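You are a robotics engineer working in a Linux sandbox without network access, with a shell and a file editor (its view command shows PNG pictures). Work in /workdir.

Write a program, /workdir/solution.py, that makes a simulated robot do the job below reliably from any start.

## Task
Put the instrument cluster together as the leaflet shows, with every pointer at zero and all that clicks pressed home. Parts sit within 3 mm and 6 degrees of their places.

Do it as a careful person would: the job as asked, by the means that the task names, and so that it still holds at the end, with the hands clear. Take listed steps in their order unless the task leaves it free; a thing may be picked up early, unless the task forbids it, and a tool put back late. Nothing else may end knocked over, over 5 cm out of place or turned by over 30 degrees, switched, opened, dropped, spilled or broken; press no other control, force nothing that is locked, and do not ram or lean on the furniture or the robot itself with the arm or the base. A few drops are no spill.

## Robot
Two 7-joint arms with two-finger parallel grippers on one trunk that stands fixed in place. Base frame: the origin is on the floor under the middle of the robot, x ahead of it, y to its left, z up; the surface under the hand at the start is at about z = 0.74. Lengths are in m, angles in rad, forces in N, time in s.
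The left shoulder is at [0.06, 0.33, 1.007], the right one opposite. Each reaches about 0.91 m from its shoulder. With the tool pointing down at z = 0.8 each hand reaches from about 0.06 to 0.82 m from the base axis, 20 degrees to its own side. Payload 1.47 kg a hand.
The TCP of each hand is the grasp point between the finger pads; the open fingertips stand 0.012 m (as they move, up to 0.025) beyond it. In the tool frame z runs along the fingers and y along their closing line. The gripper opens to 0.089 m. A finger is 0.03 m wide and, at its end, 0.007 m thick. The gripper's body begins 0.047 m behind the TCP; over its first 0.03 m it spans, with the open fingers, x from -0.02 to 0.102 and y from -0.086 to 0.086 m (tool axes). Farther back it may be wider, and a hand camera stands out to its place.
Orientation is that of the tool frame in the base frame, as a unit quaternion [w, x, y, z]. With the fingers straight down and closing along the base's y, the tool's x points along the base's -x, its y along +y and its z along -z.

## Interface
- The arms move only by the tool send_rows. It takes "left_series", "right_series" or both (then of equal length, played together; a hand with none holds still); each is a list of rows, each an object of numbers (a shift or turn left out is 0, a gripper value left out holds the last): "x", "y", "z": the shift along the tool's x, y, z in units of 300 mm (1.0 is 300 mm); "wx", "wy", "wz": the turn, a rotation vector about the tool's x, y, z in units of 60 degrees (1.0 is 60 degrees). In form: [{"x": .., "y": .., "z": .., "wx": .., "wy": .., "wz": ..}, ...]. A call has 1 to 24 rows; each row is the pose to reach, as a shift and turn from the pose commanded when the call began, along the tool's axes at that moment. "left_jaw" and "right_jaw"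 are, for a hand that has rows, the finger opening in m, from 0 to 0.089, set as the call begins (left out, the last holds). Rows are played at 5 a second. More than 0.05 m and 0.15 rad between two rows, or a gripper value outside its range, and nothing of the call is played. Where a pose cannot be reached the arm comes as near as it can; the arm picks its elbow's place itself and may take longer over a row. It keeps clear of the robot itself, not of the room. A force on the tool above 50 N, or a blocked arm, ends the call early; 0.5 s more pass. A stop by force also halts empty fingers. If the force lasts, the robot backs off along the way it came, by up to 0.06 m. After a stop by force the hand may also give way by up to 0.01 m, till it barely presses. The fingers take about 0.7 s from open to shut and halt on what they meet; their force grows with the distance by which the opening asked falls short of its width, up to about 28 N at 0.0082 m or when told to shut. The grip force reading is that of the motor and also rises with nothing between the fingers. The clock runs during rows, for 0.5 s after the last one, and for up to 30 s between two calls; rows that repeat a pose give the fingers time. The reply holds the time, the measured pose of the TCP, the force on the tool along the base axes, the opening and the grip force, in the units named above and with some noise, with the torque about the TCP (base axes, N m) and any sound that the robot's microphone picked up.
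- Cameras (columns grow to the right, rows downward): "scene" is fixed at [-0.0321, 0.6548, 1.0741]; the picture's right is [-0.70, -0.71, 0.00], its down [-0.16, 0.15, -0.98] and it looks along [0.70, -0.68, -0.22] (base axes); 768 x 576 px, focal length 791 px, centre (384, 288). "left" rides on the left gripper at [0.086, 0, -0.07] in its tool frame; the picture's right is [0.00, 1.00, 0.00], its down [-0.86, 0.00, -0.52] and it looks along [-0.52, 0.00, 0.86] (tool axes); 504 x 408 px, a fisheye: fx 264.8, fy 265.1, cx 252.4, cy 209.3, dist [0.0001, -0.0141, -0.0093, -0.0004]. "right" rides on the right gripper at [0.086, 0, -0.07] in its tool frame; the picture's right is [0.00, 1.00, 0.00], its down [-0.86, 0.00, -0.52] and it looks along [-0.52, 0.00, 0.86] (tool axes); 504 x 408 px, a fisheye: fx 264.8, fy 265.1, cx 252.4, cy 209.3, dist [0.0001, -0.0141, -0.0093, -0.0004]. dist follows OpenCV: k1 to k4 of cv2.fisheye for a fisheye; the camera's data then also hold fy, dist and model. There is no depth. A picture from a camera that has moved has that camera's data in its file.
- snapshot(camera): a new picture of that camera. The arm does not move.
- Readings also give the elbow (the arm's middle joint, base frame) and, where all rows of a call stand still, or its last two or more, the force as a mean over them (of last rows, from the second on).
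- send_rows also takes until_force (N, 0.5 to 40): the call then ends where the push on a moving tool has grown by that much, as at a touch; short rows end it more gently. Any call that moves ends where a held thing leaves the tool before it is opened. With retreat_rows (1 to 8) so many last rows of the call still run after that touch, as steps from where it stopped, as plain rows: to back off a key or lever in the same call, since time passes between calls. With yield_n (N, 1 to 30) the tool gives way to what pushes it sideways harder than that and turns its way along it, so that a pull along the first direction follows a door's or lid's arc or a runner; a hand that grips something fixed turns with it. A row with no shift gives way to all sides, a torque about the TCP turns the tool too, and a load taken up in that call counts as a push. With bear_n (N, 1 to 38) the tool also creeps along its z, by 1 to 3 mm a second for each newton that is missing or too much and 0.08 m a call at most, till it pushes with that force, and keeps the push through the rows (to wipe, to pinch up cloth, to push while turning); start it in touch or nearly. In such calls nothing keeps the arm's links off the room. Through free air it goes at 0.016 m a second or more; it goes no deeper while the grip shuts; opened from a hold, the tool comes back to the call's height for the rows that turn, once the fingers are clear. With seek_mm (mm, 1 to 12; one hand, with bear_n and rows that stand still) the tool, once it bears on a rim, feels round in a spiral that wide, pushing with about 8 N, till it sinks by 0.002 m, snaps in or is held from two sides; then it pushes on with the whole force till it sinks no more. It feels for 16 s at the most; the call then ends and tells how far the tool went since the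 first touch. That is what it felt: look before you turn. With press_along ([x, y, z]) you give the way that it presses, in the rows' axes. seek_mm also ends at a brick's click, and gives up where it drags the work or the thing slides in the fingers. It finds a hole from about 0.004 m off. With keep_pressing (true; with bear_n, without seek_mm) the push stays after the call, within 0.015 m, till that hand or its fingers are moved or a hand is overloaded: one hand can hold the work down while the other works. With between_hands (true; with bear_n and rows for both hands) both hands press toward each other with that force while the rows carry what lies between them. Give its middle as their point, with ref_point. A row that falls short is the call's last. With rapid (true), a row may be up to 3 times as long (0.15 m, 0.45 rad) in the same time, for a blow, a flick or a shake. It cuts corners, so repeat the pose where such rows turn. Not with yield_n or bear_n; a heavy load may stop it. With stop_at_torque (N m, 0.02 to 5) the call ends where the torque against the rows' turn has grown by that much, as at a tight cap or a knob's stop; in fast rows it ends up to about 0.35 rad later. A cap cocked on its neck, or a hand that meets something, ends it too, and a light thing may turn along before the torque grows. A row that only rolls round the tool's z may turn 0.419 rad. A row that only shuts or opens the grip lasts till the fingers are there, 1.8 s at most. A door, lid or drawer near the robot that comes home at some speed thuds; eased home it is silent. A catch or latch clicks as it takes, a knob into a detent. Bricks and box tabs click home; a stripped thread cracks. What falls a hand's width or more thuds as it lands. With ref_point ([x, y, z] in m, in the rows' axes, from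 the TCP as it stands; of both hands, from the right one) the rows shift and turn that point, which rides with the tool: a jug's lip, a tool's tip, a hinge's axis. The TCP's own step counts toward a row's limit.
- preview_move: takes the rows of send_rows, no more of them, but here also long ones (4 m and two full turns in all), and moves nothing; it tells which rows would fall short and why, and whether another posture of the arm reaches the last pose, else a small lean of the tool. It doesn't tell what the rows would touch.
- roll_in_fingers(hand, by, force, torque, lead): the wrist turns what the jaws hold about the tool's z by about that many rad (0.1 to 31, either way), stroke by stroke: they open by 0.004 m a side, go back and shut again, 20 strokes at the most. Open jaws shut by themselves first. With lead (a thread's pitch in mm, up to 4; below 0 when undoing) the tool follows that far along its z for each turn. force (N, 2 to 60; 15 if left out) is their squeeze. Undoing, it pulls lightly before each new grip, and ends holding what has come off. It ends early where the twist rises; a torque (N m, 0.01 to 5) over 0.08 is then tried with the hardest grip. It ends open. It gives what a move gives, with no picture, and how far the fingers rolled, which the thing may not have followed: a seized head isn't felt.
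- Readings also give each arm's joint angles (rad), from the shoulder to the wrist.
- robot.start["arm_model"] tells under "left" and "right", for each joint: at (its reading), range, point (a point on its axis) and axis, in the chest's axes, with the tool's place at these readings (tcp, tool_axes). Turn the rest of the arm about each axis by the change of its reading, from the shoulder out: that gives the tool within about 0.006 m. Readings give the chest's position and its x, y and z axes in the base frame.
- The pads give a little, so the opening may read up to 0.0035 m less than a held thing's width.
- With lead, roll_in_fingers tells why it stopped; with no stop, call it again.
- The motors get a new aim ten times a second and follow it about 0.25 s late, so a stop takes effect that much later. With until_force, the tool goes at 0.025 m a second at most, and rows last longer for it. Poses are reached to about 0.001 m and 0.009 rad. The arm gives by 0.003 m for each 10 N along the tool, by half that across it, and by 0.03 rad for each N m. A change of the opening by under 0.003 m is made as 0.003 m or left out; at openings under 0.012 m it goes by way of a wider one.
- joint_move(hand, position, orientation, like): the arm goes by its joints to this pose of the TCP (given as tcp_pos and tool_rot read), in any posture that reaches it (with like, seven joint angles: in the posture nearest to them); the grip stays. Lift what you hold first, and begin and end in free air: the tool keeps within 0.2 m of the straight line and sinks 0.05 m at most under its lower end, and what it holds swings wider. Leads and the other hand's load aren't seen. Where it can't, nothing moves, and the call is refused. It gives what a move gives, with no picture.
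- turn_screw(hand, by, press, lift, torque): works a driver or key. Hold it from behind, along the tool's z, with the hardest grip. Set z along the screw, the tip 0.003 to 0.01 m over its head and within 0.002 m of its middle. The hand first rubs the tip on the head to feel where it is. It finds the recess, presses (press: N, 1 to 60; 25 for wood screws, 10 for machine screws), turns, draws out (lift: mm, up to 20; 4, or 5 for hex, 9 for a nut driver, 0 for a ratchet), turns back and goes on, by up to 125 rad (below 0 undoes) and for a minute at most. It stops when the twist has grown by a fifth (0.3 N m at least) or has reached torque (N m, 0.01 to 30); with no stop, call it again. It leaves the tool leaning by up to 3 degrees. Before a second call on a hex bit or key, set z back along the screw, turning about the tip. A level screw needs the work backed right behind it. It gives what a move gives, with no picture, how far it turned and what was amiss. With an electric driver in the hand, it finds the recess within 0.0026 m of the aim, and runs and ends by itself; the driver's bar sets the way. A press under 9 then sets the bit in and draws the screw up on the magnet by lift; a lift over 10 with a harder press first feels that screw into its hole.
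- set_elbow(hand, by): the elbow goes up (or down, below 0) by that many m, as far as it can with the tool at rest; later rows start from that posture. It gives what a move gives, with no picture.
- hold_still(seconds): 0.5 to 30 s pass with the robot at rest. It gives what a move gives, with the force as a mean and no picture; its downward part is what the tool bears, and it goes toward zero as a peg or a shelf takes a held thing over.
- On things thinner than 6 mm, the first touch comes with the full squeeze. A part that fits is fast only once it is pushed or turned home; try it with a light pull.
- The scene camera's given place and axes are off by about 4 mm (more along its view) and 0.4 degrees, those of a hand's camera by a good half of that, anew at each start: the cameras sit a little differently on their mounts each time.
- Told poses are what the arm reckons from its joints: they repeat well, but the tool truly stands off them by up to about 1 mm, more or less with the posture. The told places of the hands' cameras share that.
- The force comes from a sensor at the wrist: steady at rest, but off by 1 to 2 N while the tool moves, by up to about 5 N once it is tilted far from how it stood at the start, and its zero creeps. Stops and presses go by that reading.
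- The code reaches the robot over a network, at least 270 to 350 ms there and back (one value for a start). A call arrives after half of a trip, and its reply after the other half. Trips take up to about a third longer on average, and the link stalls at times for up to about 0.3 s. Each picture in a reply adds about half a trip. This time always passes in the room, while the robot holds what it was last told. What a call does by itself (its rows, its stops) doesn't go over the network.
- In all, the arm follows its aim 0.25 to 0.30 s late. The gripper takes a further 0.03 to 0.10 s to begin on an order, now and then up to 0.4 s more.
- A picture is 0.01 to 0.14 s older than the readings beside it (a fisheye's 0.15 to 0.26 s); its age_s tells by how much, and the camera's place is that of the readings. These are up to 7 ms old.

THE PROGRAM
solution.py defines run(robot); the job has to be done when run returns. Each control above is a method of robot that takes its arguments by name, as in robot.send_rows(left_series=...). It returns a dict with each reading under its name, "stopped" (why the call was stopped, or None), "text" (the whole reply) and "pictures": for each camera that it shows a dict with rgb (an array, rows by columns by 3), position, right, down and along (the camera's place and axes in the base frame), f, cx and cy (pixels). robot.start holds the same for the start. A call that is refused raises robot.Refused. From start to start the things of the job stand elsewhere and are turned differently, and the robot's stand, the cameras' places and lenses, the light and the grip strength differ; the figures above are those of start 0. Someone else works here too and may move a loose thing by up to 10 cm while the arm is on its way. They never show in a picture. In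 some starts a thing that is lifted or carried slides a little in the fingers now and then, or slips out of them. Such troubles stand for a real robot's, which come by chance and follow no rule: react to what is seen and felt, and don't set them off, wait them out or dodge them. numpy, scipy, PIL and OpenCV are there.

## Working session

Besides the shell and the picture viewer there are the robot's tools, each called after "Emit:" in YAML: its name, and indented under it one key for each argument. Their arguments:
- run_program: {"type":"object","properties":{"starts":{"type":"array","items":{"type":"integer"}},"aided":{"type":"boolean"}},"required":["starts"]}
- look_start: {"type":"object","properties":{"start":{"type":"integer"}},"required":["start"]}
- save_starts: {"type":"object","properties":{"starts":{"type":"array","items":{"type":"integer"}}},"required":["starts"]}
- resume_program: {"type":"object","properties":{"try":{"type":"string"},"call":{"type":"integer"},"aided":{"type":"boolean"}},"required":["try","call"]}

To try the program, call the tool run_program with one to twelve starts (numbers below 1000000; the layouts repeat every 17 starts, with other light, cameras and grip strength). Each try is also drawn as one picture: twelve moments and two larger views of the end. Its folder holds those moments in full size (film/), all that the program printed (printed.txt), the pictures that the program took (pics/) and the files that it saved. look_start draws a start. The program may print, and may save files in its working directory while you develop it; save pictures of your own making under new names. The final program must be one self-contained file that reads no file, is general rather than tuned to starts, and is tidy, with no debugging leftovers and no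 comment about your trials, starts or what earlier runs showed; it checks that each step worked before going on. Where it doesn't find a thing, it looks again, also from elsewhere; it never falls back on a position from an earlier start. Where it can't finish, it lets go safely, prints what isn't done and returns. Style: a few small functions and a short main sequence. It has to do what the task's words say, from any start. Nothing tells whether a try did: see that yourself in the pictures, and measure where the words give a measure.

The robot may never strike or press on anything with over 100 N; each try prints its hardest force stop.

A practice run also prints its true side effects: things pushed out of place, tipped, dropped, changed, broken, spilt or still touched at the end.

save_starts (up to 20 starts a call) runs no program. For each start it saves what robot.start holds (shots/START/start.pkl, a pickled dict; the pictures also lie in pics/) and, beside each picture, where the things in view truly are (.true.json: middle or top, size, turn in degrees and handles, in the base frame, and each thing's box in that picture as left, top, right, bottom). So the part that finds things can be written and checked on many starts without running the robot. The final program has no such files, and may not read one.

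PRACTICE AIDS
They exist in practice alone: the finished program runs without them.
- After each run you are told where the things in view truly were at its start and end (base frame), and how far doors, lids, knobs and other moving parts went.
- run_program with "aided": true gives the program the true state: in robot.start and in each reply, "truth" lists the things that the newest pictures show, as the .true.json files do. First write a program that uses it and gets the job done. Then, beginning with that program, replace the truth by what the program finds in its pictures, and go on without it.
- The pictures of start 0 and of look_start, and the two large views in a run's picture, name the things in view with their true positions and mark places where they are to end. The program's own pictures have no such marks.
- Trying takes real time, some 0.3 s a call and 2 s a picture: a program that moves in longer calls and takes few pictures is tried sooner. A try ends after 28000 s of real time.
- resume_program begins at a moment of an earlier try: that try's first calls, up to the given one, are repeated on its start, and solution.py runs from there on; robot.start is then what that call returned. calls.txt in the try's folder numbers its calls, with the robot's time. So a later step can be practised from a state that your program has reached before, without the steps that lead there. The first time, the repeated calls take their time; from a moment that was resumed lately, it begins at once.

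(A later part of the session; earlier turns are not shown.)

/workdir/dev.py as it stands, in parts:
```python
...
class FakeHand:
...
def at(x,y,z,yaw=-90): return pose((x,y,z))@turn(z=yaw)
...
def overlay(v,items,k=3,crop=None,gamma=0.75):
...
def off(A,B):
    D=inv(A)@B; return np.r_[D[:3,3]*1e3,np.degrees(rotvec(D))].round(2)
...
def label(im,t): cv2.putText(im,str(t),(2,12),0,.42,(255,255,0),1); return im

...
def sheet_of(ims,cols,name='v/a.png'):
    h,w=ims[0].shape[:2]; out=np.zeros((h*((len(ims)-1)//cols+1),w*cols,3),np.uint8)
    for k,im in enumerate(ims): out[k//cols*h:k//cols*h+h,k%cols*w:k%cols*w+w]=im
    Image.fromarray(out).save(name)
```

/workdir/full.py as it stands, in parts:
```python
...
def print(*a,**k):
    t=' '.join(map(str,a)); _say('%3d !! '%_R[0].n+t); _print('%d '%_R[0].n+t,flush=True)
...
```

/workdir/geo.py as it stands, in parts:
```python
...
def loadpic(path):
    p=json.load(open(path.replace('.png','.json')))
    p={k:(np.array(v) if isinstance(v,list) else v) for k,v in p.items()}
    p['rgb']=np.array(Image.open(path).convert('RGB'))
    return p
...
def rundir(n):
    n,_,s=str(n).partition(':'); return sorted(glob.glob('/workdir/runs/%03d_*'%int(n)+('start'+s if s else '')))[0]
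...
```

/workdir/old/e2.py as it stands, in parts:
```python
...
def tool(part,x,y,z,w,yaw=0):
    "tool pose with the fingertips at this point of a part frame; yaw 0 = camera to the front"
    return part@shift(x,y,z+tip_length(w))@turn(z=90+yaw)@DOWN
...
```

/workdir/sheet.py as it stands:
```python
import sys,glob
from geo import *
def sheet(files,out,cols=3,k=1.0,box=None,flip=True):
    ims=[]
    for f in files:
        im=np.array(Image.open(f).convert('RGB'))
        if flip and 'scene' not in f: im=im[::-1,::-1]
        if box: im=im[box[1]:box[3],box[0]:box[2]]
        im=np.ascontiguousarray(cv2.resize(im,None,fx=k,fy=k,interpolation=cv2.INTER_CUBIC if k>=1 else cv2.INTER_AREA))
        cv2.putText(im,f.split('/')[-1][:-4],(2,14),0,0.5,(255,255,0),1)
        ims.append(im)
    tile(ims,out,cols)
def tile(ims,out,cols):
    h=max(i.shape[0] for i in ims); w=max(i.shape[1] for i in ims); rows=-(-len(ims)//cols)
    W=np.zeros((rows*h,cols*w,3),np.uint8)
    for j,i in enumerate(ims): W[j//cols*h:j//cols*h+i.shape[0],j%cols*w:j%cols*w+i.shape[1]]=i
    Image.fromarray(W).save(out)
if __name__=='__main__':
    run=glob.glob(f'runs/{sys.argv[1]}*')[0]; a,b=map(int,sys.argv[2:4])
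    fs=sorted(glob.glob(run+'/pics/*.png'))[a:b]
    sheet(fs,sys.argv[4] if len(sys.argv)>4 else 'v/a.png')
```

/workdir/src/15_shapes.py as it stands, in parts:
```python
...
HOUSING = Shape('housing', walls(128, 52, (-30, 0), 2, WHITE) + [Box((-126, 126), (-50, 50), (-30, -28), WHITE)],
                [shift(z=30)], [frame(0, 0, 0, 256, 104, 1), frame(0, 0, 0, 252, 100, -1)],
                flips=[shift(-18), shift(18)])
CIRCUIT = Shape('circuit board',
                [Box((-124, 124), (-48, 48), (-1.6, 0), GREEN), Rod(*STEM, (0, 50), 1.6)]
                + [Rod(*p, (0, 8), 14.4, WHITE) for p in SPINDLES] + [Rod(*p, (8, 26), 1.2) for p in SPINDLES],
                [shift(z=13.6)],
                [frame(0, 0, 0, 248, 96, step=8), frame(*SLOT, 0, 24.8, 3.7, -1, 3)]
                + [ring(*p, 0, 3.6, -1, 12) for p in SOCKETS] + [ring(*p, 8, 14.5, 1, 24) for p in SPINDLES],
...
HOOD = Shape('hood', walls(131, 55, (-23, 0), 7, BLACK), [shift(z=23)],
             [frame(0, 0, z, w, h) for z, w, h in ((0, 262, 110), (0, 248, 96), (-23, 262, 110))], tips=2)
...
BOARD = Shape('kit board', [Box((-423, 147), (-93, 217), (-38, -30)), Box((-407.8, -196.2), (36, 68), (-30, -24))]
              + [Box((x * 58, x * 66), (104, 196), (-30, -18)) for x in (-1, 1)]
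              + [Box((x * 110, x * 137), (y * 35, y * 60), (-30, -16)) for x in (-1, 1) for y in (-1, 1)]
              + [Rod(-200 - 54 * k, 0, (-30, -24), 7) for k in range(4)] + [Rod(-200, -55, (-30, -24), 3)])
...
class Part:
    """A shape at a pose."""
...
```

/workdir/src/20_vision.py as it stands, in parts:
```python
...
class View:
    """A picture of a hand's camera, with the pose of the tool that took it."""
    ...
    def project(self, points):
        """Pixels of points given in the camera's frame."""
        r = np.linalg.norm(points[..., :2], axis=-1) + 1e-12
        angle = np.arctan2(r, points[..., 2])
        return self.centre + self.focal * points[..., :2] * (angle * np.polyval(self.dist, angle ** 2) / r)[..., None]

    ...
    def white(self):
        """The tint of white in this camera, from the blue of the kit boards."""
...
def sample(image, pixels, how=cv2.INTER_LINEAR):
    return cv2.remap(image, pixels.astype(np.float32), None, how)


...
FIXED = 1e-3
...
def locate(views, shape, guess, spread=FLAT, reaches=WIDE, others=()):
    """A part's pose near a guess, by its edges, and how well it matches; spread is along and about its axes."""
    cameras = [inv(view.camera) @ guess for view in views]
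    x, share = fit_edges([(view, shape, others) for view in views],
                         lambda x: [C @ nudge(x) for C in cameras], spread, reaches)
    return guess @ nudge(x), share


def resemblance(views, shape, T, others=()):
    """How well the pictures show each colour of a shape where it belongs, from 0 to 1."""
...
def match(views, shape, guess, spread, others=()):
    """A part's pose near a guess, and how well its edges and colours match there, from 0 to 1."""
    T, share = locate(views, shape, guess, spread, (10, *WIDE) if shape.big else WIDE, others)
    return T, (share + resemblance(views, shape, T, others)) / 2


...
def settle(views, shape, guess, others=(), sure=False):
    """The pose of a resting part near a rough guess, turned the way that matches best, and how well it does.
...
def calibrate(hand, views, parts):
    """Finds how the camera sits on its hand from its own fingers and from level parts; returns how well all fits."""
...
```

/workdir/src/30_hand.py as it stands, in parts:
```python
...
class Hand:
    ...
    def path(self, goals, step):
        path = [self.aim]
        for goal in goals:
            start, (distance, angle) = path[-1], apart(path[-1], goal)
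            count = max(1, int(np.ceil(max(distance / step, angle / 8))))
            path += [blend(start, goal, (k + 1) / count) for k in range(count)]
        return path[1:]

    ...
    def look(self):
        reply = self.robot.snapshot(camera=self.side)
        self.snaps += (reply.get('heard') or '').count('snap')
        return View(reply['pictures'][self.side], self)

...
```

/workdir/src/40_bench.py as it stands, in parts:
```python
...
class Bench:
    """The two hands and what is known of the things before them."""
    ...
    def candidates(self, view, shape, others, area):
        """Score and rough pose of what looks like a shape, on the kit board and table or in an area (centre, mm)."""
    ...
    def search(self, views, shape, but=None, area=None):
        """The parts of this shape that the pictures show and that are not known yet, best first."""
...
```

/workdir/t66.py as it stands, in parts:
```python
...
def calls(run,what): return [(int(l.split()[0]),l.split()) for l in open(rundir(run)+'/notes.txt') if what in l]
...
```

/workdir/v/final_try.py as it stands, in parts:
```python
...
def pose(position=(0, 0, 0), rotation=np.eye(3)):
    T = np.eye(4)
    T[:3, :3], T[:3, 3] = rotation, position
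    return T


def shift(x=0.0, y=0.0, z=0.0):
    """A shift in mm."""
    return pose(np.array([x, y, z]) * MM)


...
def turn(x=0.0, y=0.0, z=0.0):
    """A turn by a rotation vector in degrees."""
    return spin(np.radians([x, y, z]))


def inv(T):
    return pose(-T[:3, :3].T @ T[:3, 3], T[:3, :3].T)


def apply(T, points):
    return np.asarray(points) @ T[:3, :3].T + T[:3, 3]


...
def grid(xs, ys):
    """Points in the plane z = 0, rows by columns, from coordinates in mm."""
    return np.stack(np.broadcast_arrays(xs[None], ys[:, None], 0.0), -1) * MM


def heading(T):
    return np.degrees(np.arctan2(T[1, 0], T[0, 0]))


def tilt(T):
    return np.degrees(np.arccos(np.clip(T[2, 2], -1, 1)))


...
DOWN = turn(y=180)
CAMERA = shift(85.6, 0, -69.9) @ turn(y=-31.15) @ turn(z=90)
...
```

View /workdir/v/a.png

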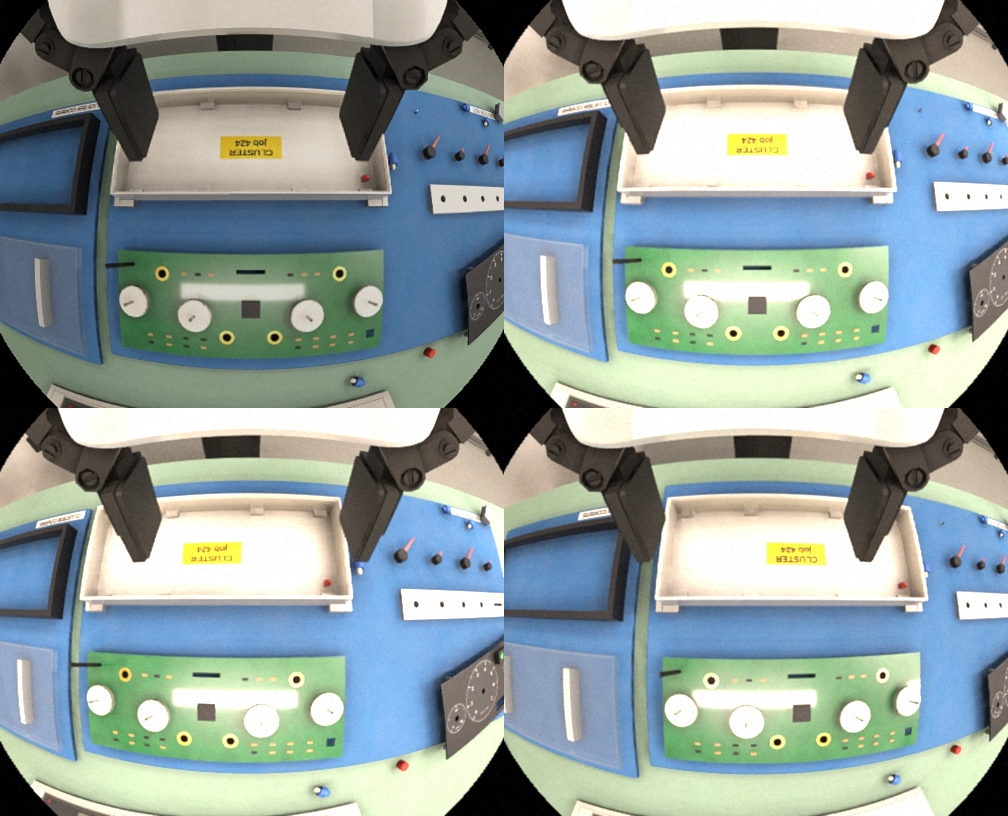

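```bash
cd /workdir && cat > raw.py <<'EOF'
"views from the pictures of a run without a log"
from dev import *
import json,os
def rawview(path,hand,width=88.9):
    p=geo.loadpic(path); C=pose(p['position'],Rotation.from_matrix(np.array([p['right'],p['down'],p['along']]).T).as_matrix())
    hand.pose=C@inv(CAMERA); hand.width=width; v=View(p,hand); v.file=path; return v
def bench0(): return Bench(types.SimpleNamespace(start=pickle.load(open('shots/0/start.pkl','rb'))))
EOF
cat > t90.py <<'EOF'
from raw import *
B=bench0(); H=at(.503,.02,.778); C=H@shift(0,150,-16.4)
for n in ('010_left','022_right','025_right','027_right'):
    h=FakeHand(n[4:]); v=rawview('runs/035_start79/pics/%s.png'%n,h); h.white=v.white(); print(n,h.white); calibrate(h,[v],[])
    for sh,T in ((HOUSING,H),(CIRCUIT,C)):
        c=sorted(B.candidates(v,sh,[],None),key=lambda i:-i[0])[:3]
        print('  ',sh.name,[(round(s,2),off(T,p.pose).round(0).tolist()) for s,p in c])
        T2,q=settle([v],sh,T); print('     at truth',q,locate([v],sh,T)[1],resemblance([v],sh,T2),[off(T,p.pose).round(1).tolist() for p in B.search([v],sh)])
    P=apply(C,grid(np.arange(-110,111,55.),np.arange(-40,41,20.)))
    t=sample(v.tint,v.project(apply(inv(v.camera),P)))-h.white; print(t.round(2).reshape(5,-1))
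EOF
OMP_NUM_THREADS=1 python3 t90.py
```

```text
010_left [ 0.076 -0.11   5.118]
   housing [(np.float64(0.56), [18.0, 3.0, 0.0, 0.0, 0.0, 180.0]), (np.float64(0.21), [-118.0, 10.0, 0.0, 0.0, 0.0, 174.0])]
     at truth 0.8296409770846404 0.996268656716418 0.6667446407364449 [[1.3, 0.8, 0.5, -0.0, -0.0, -179.9]]
   circuit board [(np.float64(0.57), [1.0, 4.0, -0.0, 0.0, 0.0, -0.0]), (np.float64(0.22), [-153.0, 4.0, -0.0, 0.0, 0.0, 180.0]), (np.float64(0.22), [151.0, -21.0, -0.0, 0.0, 0.0, -18.0])]
     at truth 0.8337998621498418 0.9799196787148594 0.679647917070768 [[0.6, 0.5, -0.4, -0.5, -0.2, 0.2]]
[[-0.27 -0.13 -0.11 -0.38 -0.2  -0.25 -0.29 -0.14 -0.15 -0.42 -0.23 -0.25 -0.61 -0.35 -0.55]
 [-0.29 -0.15 -0.26 -0.36 -0.19 -0.23 -0.09  0.02  0.22 -0.1   0.01  0.18 -0.5  -0.29 -0.59]
 [-0.03  0.01 -0.08 -0.05  0.06  0.25 -0.    0.08 -0.92 -0.04  0.04  0.21 -0.   -0.   -0.1 ]
 [-0.45 -0.26 -0.34 -0.07  0.05  0.24 -0.37 -0.19 -0.25 -0.05  0.04  0.22 -0.63 -0.37 -0.52]
 [-0.59 -0.34 -0.33 -0.3  -0.29 -0.31 -0.5  -0.29 -0.34 -0.56 -0.3  -0.47 -0.69 -0.37 -0.49]]
022_right [ 0.138 -0.14   5.628]
   housing []
     at truth 0.4164834720485455 0.6605166051660517 0.17245033893103937 []
   circuit board [(np.float64(0.26), [-1.0, -1.0, -0.0, 0.0, 0.0, -0.0])]
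     at truth 0.5875344518619734 0.8473895582329317 0.3557917952902119 []
[[-0.27 -0.09 -0.1  -0.4  -0.19 -0.26 -0.32 -0.14 -0.16 -0.43 -0.22 -0.25 -0.55 -0.27 -0.49]
 [-0.27 -0.12 -0.28 -0.36 -0.16 -0.23 -0.14  0.12 -0.08 -0.15  0.08 -0.08 -0.49 -0.25 -0.57]
 [-0.12  0.08 -0.13 -0.14  0.14 -0.08 -0.02  0.08 -0.86 -0.13  0.14 -0.08 -0.1   0.05 -0.15]
 [-0.47 -0.23 -0.31 -0.14  0.11 -0.08 -0.36 -0.18 -0.23 -0.16  0.08 -0.1  -0.62 -0.34 -0.47]
 [-0.56 -0.28 -0.28 -0.47 -0.26 -0.3  -0.49 -0.26 -0.3  -0.56 -0.28 -0.36 -0.68 -0.35 -0.45]]
025_right [ 0.138 -0.141  5.617]
   housing []
     at truth 0.45940567267676136 0.7402135231316725 0.17859782222185022 []
   circuit board [(np.float64(0.28), [-1.0, -1.0, -0.0, 0.0, 0.0, -0.0])]
     at truth 0.6171226842395032 0.8663967611336032 0.3718971903413546 []
[[-0.39 -0.18 -0.23 -0.34 -0.16 -0.24 -0.34 -0.16 -0.2  -0.59 -0.31 -0.35 -0.54 -0.29 -0.52]
 [-0.34 -0.16 -0.38 -0.15  0.07 -0.07 -0.15  0.07 -0.06 -0.48 -0.25 -0.33 -0.49 -0.27 -0.6 ]
 [-0.1   0.05 -0.16 -0.14  0.14 -0.07 -0.03  0.06 -0.93 -0.14  0.14 -0.07 -0.08  0.05 -0.2 ]
 [-0.5  -0.26 -0.32 -0.14  0.11 -0.07 -0.38 -0.18 -0.27 -0.14  0.1  -0.07 -0.59 -0.32 -0.46]
 [-0.61 -0.32 -0.32 -0.47 -0.25 -0.3  -0.51 -0.26 -0.32 -0.6  -0.29 -0.45 -0.59 -0.33 -0.43]]
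027_right [ 0.136 -0.137  5.526]
   housing [(np.float64(0.28), [10.0, 5.0, 0.0, 0.0, 0.0, 180.0])]
     at truth 0.48899417409627943 0.6462585034013606 0.341958936427853 []
   circuit board [(np.float64(0.33), [-1.0, 2.0, -0.0, 0.0, 0.0, -0.0])]
     at truth 0.6353149753036594 0.8866396761133604 0.40423318947371567 [[-0.4, -0.7, -0.3, 0.0, -0.4, 0.1]]
[[-0.23 -0.08 -0.03 -0.33 -0.14 -0.17 -0.33 -0.16 -0.16 -0.34 -0.16 -0.18 -0.48 -0.24 -0.43]
 [-0.14  0.08  0.03 -0.41 -0.21 -0.26 -0.14  0.09  0.03 -0.14  0.1   0.03 -0.35 -0.17 -0.4 ]
 [-0.12  0.09 -0.02 -0.13  0.14  0.02 -0.03  0.08 -0.86 -0.14  0.14  0.02 -0.11  0.06 -0.01]
 [-0.42 -0.22 -0.28 -0.14  0.12  0.02 -0.42 -0.2  -0.25 -0.15  0.07 -0.02 -0.53 -0.28 -0.37]
 [-0.66 -0.34 -0.32 -0.46 -0.3  -0.3  -0.54 -0.29 -0.32 -0.49 -0.25 -0.33 -0.61 -0.31 -0.39]]
```

View /workdir/runs/035_start88/film.png

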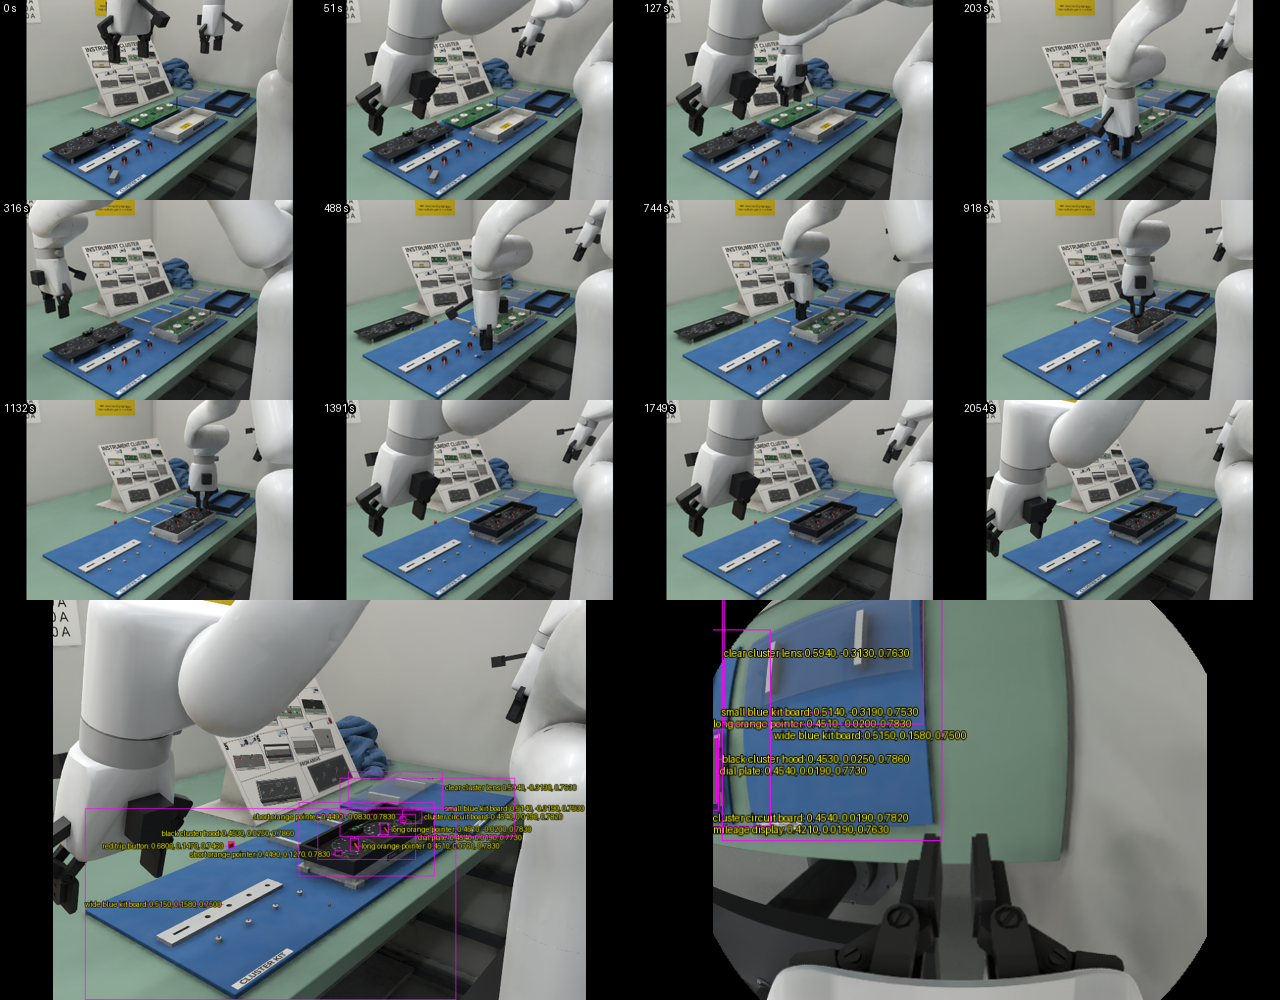

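```bash
cd /workdir && cat > t91.py <<'EOF'
"camera height/place of the pictures of a raw run"
from raw import *
d=rundir(sys.argv[1]); F=sorted(glob.glob(d+'/pics/*.json'),key=lambda f:int(os.path.basename(f).split('_')[0]))
snaps=[l.split()[:2] for l in open(d+'/calls.txt') if 'snapshot' in l]; F=[f for f in F if not os.path.basename(f).startswith('000')]
print(len(F),len(snaps))
for f,(c,t) in zip(F,snaps):
    if int(sys.argv[2])<=int(c)<=int(sys.argv[3]):
        v=rawview(f.replace('.json','.png'),FakeHand('left')); print(c,t,os.path.basename(f)[:-5],(v.tool[:3,3]*1e3).round(1),round(heading(v.tool@DOWN)),round(180-tilt(v.tool)))
EOF
python3 t91.py 35:88 560 1300; cat full.py x.py mk.sh
```

```text
235 235
561 1005.8 616_left [374.9 406.3 854.5] 134 0
563 1009.4 618_left [453.1 381.9 811.2] 135 0
572 1023.2 628_left [450.5 124.8 843.1] 135 0
598 1060.2 654_left [453.1 123.2 833.7] 135 0
608 1076.5 665_left [452.  125.2 852.4] 135 0
612 1083.3 669_left [431.7 353.8 854.9] 134 0
614 1085.9 671_left [375.3 297.1 854.6] 134 0
616 1089.5 673_left [452.6 274.3 811. ] 135 0
625 1105.1 682_left [450.4 -87.1 842. ] 135 0
634 1118.6 691_left [452.1 -86.9 829.9] 135 0
644 1135.3 702_left [451.  -86.1 852.2] 135 1
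651 1146.5 709_right [362.8 -50.3 881.2] -90 0
653 1148.9 711_right [442.  -49.8 882.5] -90 0
657 1154.2 715_right [ 360.3 -405.1  856. ] -86 0
659 1156.8 717_right [ 440.3 -400.2  855.7] -86 1
663 1165.1 721_right [ 395.2 -333.8  812.1] 94 1
670 1175.9 728_right [ 395.  -333.2  875.6] 94 0
673 1181.3 731_right [402.9  21.4 858. ] 90 1
675 1183.5 733_right [401.4  20.1 824.3] 90 0
680 1190.0 738_right [402.   20.2 813.1] 90 1
685 1196.0 744_right [402.2  20.3 813.1] 90 1
690 1202.1 749_right [403.   19.4 811.8] 90 0
695 1208.2 754_right [401.8  19.9 813.1] 90 1
700 1214.4 759_right [402.9  20.6 812.9] 90 1
705 1220.4 764_right [401.3  20.5 812.5] 90 1
711 1227.8 770_right [402.4  21.7 811.9] 90 1
716 1234.0 775_right [403.2  20.2 812.2] 90 1
721 1240.1 780_right [401.6  19.1 812.4] 90 1
727 1247.3 786_right [404.3  19.3 813. ] 90 2
733 1254.9 793_right [403.3  18.1 812.2] 90 2
739 1262.3 799_right [401.9  20.7 812.5] 90 2
744 1268.4 804_right [404.   20.6 813. ] 90 2
750 1276.2 810_right [402.6  18.3 812.4] 90 2
755 1282.3 815_right [400.5  19.6 813.1] 90 3
760 1288.5 820_right [401.4  21.1 811.4] 90 2
765 1294.5 825_right [401.9  17.5 813.2] 90 3
771 1302.1 831_right [403.8  19.8 812.6] 90 3
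776 1308.3 836_right [404.2  22.3 812.9] 90 3
787 1325.2 848_right [383.   59.7 897.8] 180 0
789 1327.5 850_right [383.8 -19.3 899.1] 180 0
795 1336.9 856_right [ 394.2 -399.6  945.1] 180 20
799 1341.8 860_right [ 623.5 -399.3  944.7] -180 20
805 1349.6 866_left [393.8 384.7 895. ] -180 20
809 1354.0 870_left [496.2 380.2 895.3] -180 20
813 1360.0 874_left [626.8 379.3 894.1] -180 20
817 1364.7 878_left [596.3 130.6 894.9] 180 20
821 1369.4 882_left [366.4 130.  895.2] -180 20
827 1392.4 889_right [ 393.3 -399.2  944.8] -180 20
831 1397.2 893_right [ 623.6 -399.8  944.7] -180 20
835 1403.6 897_right [596.9 -99.3 945.8] 180 20
839 1409.6 901_right [426.1 -29.4 945.6] 180 20
843 1414.0 905_right [316.7 -99.7 945. ] 180 20
849 1422.8 911_left [393.9 385.6 894.9] 180 20
853 1427.1 915_left [495.7 380.  894.7] 180 20
857 1431.5 919_left [625.9 380.4 895.1] 180 20
861 1436.4 923_left [596. 130. 895.] -180 20
865 1441.0 927_left [365.9 130.3 895. ] -180 20
869 1445.5 931_left [435.8  39.9 894.9] -180 20
873 1451.6 935_left [376.5 249.5 895.2] 180 20
877 1457.1 939_left [445.7 520.5 894.5] 180 20
881 1488.2 944_right [362.  -49.6 881.6] -90 0
883 1490.8 946_right [442.6 -50.9 882.2] -90 0
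889 1500.8 952_left [385.2  65.8 862.8] -180 0
891 1503.4 954_left [385.  -15.4 863.6] -180 0
897 1513.5 960_right [ 392.9 -399.6  945. ] 180 20
901 1519.9 964_right [ 623.7 -399.3  944.9] 180 20
907 1528.0 970_left [393.9 386.7 895.5] -180 20
911 1532.5 974_left [497.6 381.8 895.1] -180 20
915 1536.8 978_left [627.6 381.5 895. ] -180 20
919 1541.6 982_left [597.3 131.8 894.7] 180 20
923 1546.4 986_left [367.1 132.  894.2] 180 20
929 1567.8 993_right [ 393.8 -398.8  944.7] 180 20
933 1574.2 997_right [ 623.6 -398.6  945.1] 180 20
937 1579.8 1001_right [598.3 -98.6 944.8] -180 20
941 1584.1 1005_right [429.  -28.6 945.1] 180 20
945 1589.3 1009_right [318.3 -98.7 945.6] 180 20
951 1598.1 1015_left [393.9 385.7 895.6] 180 20
955 1602.6 1019_left [497.2 381.6 894.4] 180 20
959 1607.0 1023_left [626.9 381.4 895.3] 180 20
963 1611.7 1027_left [597.6 131.7 895. ] -180 20
967 1616.4 1031_left [367.4 131.8 895.3] 180 20
971 1620.8 1035_left [437.4  41.6 895.1] 180 20
975 1627.0 1039_left [378.2 253.  894.3] 180 20
979 1632.3 1043_left [447.6 521.7 894.8] 180 20
983 1666.4 1048_right [363.4 -48.7 876.9] -90 0
985 1669.1 1050_right [444.4 -48.3 878.2] -90 0
991 1679.9 1056_left [382.1  66.5 861.3] -180 0
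993 1682.5 1058_left [381.5 -14.5 861.8] -180 0
1001 1695.2 1066_right [ 393.3 -399.5  944.9] -180 20
1005 1700.0 1070_right [ 623.3 -399.6  944.7] -180 20
1011 1709.5 1076_left [393.8 386.2 894.2] 180 20
1015 1714.6 1080_left [496.8 381.8 894.7] 180 20
1019 1720.0 1084_left [627.8 381.6 894.8] 180 20
1023 1724.7 1088_left [597.6 131.9 895.1] 180 20
1027 1729.5 1092_left [367.5 131.5 895.1] -180 20
1033 1750.9 1099_right [ 393.5 -399.2  945.1] 180 20
1037 1755.7 1103_right [ 622.8 -399.7  944.7] 180 20
1041 1760.5 1107_right [597.7 -99.1 945. ] -180 20
1045 1764.8 1111_right [429.6 -29.  944.6] 180 20
1049 1769.2 1115_right [318.3 -98.4 945. ] 180 20
1055 1777.9 1121_left [393.8 387.2 895.1] 180 20
1059 1783.9 1125_left [497.8 381.7 894.8] 180 20
1063 1789.9 1129_left [627.5 381.5 894.7] 180 20
1067 1795.4 1133_left [597.3 131.7 894.5] 180 20
1071 1800.9 1137_left [367.1 131.7 895. ] 180 20
1075 1806.0 1141_left [437.3  41.7 894.5] 180 20
1079 1812.2 1145_left [377.1 253.3 895.5] 180 20
1083 1817.7 1149_left [447.7 521.4 894.5] 180 20
1087 1849.9 1154_right [364.  -48.7 876.8] -90 0
1089 1852.2 1156_right [444.2 -47.9 877.1] -90 0
1091 1855.0 1158_right [360.6 -43.5 884.8] -90 1
1093 1857.5 1160_right [441.8 -43.4 885.2] -90 2
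1095 1861.1 1162_right [401.3  26.3 838.1] -90 1
1097 1864.0 1164_right [360.6 -43.7 883.2] -90 1
1099 1866.5 1166_right [441.8 -44.1 884.5] -90 1
1101 1870.1 1168_right [401.4  27.4 838.3] -90 1
1108 1880.9 1175_right [401.3  26.3 874.6] -90 1
1110 1883.1 1177_right [403.5  22.4 851.9] -90 0
1112 1885.2 1179_right [404.3  22.9 818.2] -90 0
1117 1891.2 1184_right [404.3  22.8 812.7] -90 0
1122 1897.1 1189_right [404.7  21.8 812.6] -90 1
1127 1903.2 1194_right [403.5  22.4 812.5] -90 1
1132 1909.3 1199_right [404.4  22.  812.8] -90 1
1137 1915.7 1204_right [403.8  23.2 812.2] -90 1
1143 1923.0 1210_right [403.1  22.  811.9] -90 1
1148 1929.1 1215_right [404.1  22.5 812.2] -90 1
1153 1935.1 1220_right [405.5  21.9 812.5] -90 2
1158 1941.5 1225_right [402.6  23.5 811.7] -90 1
1163 1947.8 1231_right [406.   22.9 812.8] -90 2
1168 1954.0 1236_right [404.1  21.2 811.3] -90 2
1173 1960.2 1241_right [405.1  24.3 813.1] -90 1
1179 1967.5 1247_right [403.6  22.2 812.2] -90 2
1184 1973.7 1252_right [405.2  20.6 812.6] -90 2
1189 1979.9 1257_right [403.6  24.5 812.2] -90 1
1194 1986.0 1262_right [405.6  22.  812.7] -90 2
1199 1992.4 1267_right [402.6  21.  810.1] -90 2
1204 1998.4 1272_right [403.5  20.2 811. ] -90 2
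1209 2004.7 1277_right [403.4  23.7 811.3] -90 1
1214 2010.7 1282_right [401.8  22.4 811.9] -90 2
1219 2016.8 1287_right [406.   22.7 812.9] -90 2
1224 2023.0 1292_right [404.5  19.4 812. ] -90 2
1229 2029.2 1297_right [407.7  20.9 812.7] -90 2
1234 2035.3 1302_right [404.8  22.9 812.9] -90 2

import time as _time, traceback as _tb
_run=run; _R=[None]; _N=[None]
def _say(t): _N[0].write(t+'\n'); _N[0].flush()
_print=print
def print(*a,**k):
    t=' '.join(map(str,a)); _say('%3d !! '%_R[0].n+t); _print('%d '%_R[0].n+t,flush=True)
def note(what,name,value,T):
    _say('%3d %s %s %.2f '%(_R[0].n,what,name,value)+' '.join('%g'%x for x in (np.r_[T[:3,3]*1e3,np.degrees(rotvec(T))] if np.linalg.norm(T[:3,3])<.15 else show(T)).round(1)+0))
def _wrap(name,step):
    def f(bench):
        _say('== %s (call %d, cpu %.0f)'%(name,_R[0].n,_time.process_time()))
        step(bench)
    return f
def run(robot):
    _N[0]=open('notes.txt','w'); _R[0]=Logged(robot,REPLAY)
    STEPS[:]=[(n,_wrap(n,s)) for k,(n,s) in enumerate(STEPS) if k not in SKIP]
    if TRIES: globals()['ATTEMPTS']=TRIES
    try: _run(_R[0])
    except Exception: print(_tb.format_exc()[-900:])
    print('cpu %.0f'%_time.process_time())
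REPLAY=None; SKIP=(); TRIES=None
TRIES=None
#!/bin/bash
# mk.sh [experiment.py]: sources + dev logger + experiment -> solution.py
cd /workdir
if [ -z "$1" ]; then cat src/*.py > solution.py; else cat src/*.py devlog.py "$@" > solution.py; fi
python3 -m py_compile solution.py
```

```bash
cd /workdir && cat > t92.py <<'EOF'
from raw import *
d=rundir(sys.argv[1])
ims=[label(np.ascontiguousarray(np.clip(255*(np.array(Image.open(glob.glob(d+'/pics/%03d_*.png'%int(n))[0]).convert('RGB'))/255)**.7,0,255).astype(np.uint8)[::-1,::-1]),n) for n in sys.argv[2].split(',')]
sheet_of(ims,min(3,len(ims)))
EOF
python3 t92.py 35:88 715,721,728,731,733,738,836,848,850
```

```text
(no output)
```

View /workdir/v/a.png

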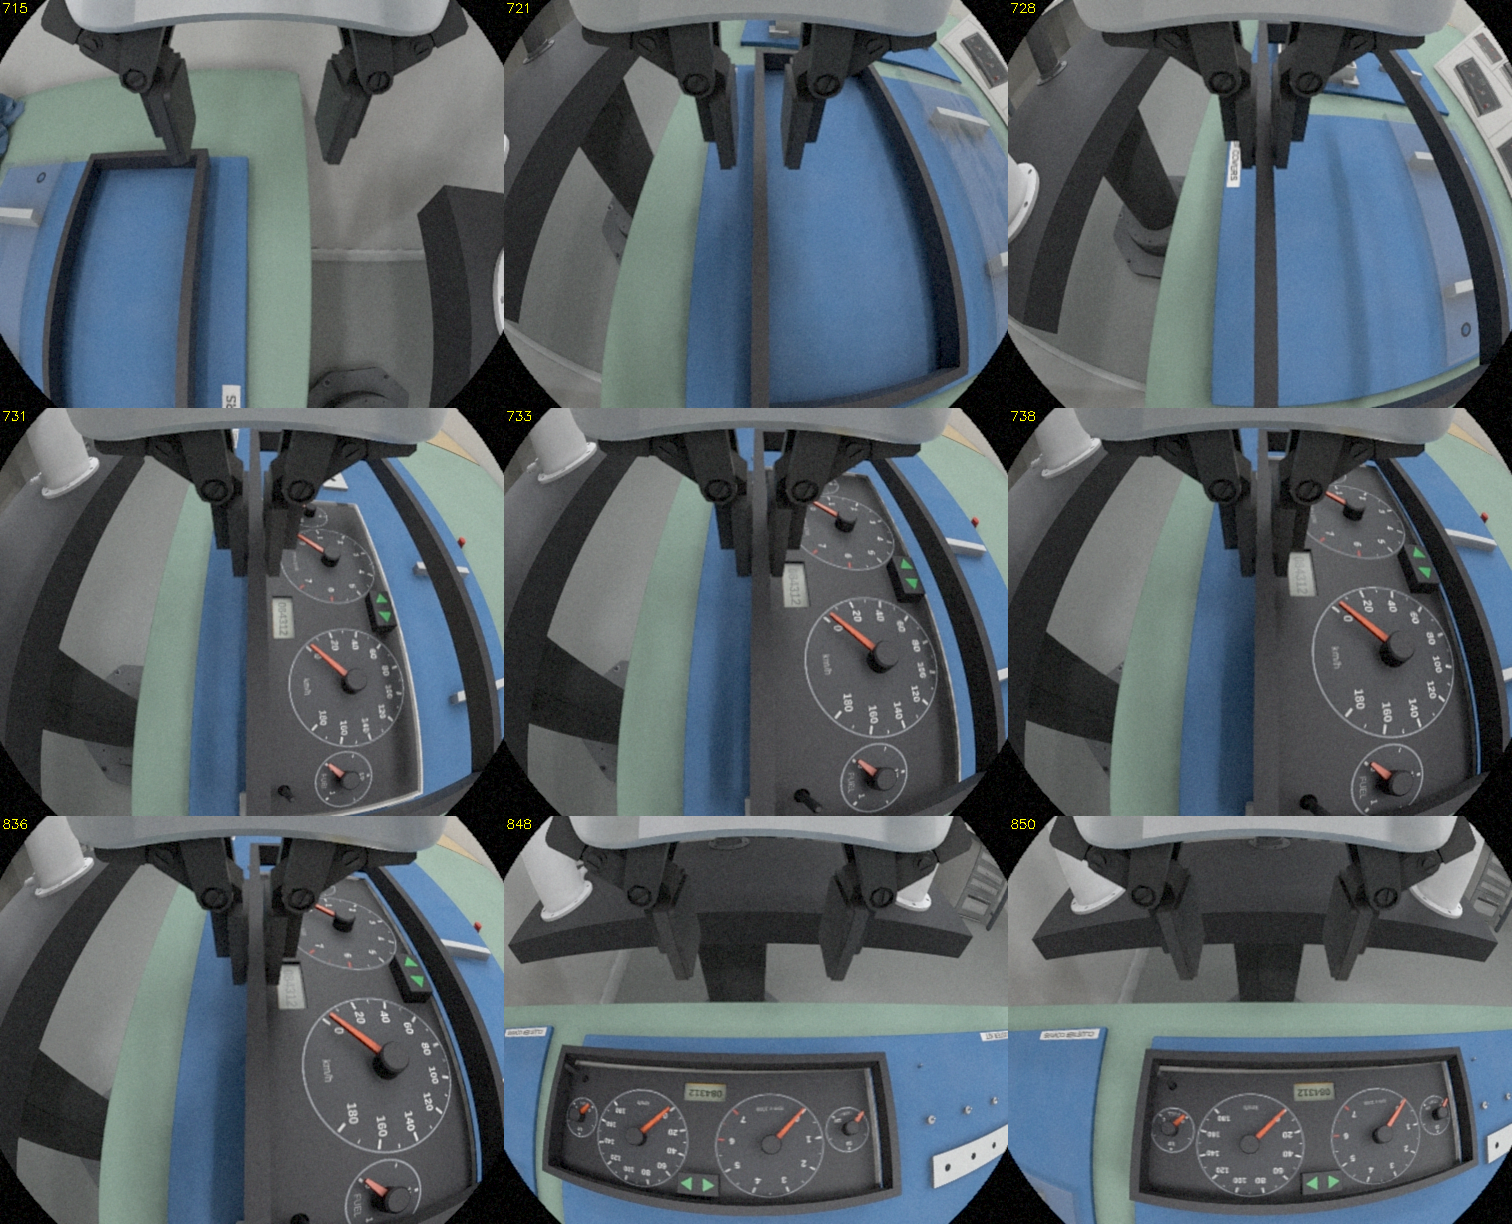

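```bash
cd /workdir && cat >> raw.py <<'EOF'
class Raw:
    "pictures of a raw run by number, with the hands calibrated as in get_ready"
    def __init__(s,run,H):
        s.d=rundir(run); s.hands={c:FakeHand(c) for c in('left','right')}; s.B=bench0()
        s.files={int(os.path.basename(f).split('_')[0]):f for f in glob.glob(s.d+'/pics/*.png') if 'scene' not in f}
        N=sorted(n for n in s.files if n)
        for c,h in s.hands.items():
            own=[n for n in N if c in s.files[n]]; k=next(i for i,n in enumerate(own) if abs(s.view(n).tool[2,2]+1)<.01)
            W=[s.view(n) for n in own[k-1:k+1]]; h.white=W[0].white(); calibrate(h,W[:1],[])
            P=[Part(HOUSING,H),Part(CIRCUIT,H@shift(0,150,-16.4))]; h.share=calibrate(h,W,P); h.housing=P[0].pose; h.level=P[0].pose[2,3]-.03
    def view(s,n,width=88.9):
        f=s.files[n]; return rawview(f,s.hands['left' if 'left' in f else 'right'],width)
EOF
cat > t93.py <<'EOF'
from raw import *
H=at(.453,.02,.778); R=Raw('35:88',H); B=R.B; B.fixed=[Part(HOUSING,H),Part(BOARD,H)]
for c,h in R.hands.items(): print(c,h.share,h.white,off(CAMERA,h.mount),off(H,h.housing))
T=at(.447,-.323,.771,-86)
N=sorted(n for n in R.files if 0<n<70); print([(n,R.files[n][-9:-4]) for n in N])
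S=[R.view(n) for n in N[5:12]]
p=B.search(S,HOOD)[0]; p.pose=p.pose@turn(z=180*(p.pose[0,1]<0)); print('survey',off(T,p.pose))
V=[R.view(n,60) for n in (715,717)]
T1,q=settle(V,HOOD,p.pose,B.fixed,True); print('inspect',off(T,T1),q)
for x in (-7,-3,0,3,7): T2,q=settle(V,HOOD,T@shift(x),B.fixed,True); print(x,off(T,T2),q)
v=R.view(721,21); print('still',[(off(T,a),b) for a,b in [match([v],HOOD,T1,(1,1,.2,FIXED,FIXED,2),B.fixed)]])
sheet_of([overlay(V[0],[(HOOD,T1)],2),overlay(V[1],[(HOOD,T1)],2)],2)
EOF
OMP_NUM_THREADS=1 python3 t93.py
```

```text
left 0.9271636675235647 [ 0.007 -0.036  5.164] [ 1.18  1.4   3.6  -0.15 -0.13  0.19] [-0.5  -0.14  0.35  0.    0.    0.04]
right 0.9303313508920985 [ 0.007 -0.023  5.006] [ 1.92 -1.55  0.4  -0.2   0.03 -0.05] [-0.99  0.69 -0.1   0.    0.   -0.06]
[(8, '_left'), (10, '_left'), (14, '_left'), (22, 'right'), (26, 'right'), (31, 'right'), (36, 'right'), (43, '_left'), (48, '_left'), (53, '_left'), (58, '_left'), (62, '_left')]
survey [-1.46 -0.42 -0.7   0.14 -0.19 -0.16]
inspect [-0.36 -0.4  -0.79  0.04  0.2  -0.18] 0.7906309068600061
-7 [-0.38 -0.4  -0.79  0.03  0.19 -0.18] 0.7914912619230854
-3 [-0.37 -0.4  -0.78  0.03  0.19 -0.18] 0.7905134187498408
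0 [-0.36 -0.41 -0.78  0.04  0.2  -0.18] 0.790649788865099
3 [ 6.6  -0.42 -0.79  0.02  0.19 -0.19] 0.7662572866177811
7 [ 6.61 -0.42 -0.79  0.02  0.19 -0.19] 0.7641576581126998
still [(array([-0.87, -0.38, -1.03,  0.04,  0.2 , -0.22]), np.float64(0.7357232395374717))]
```

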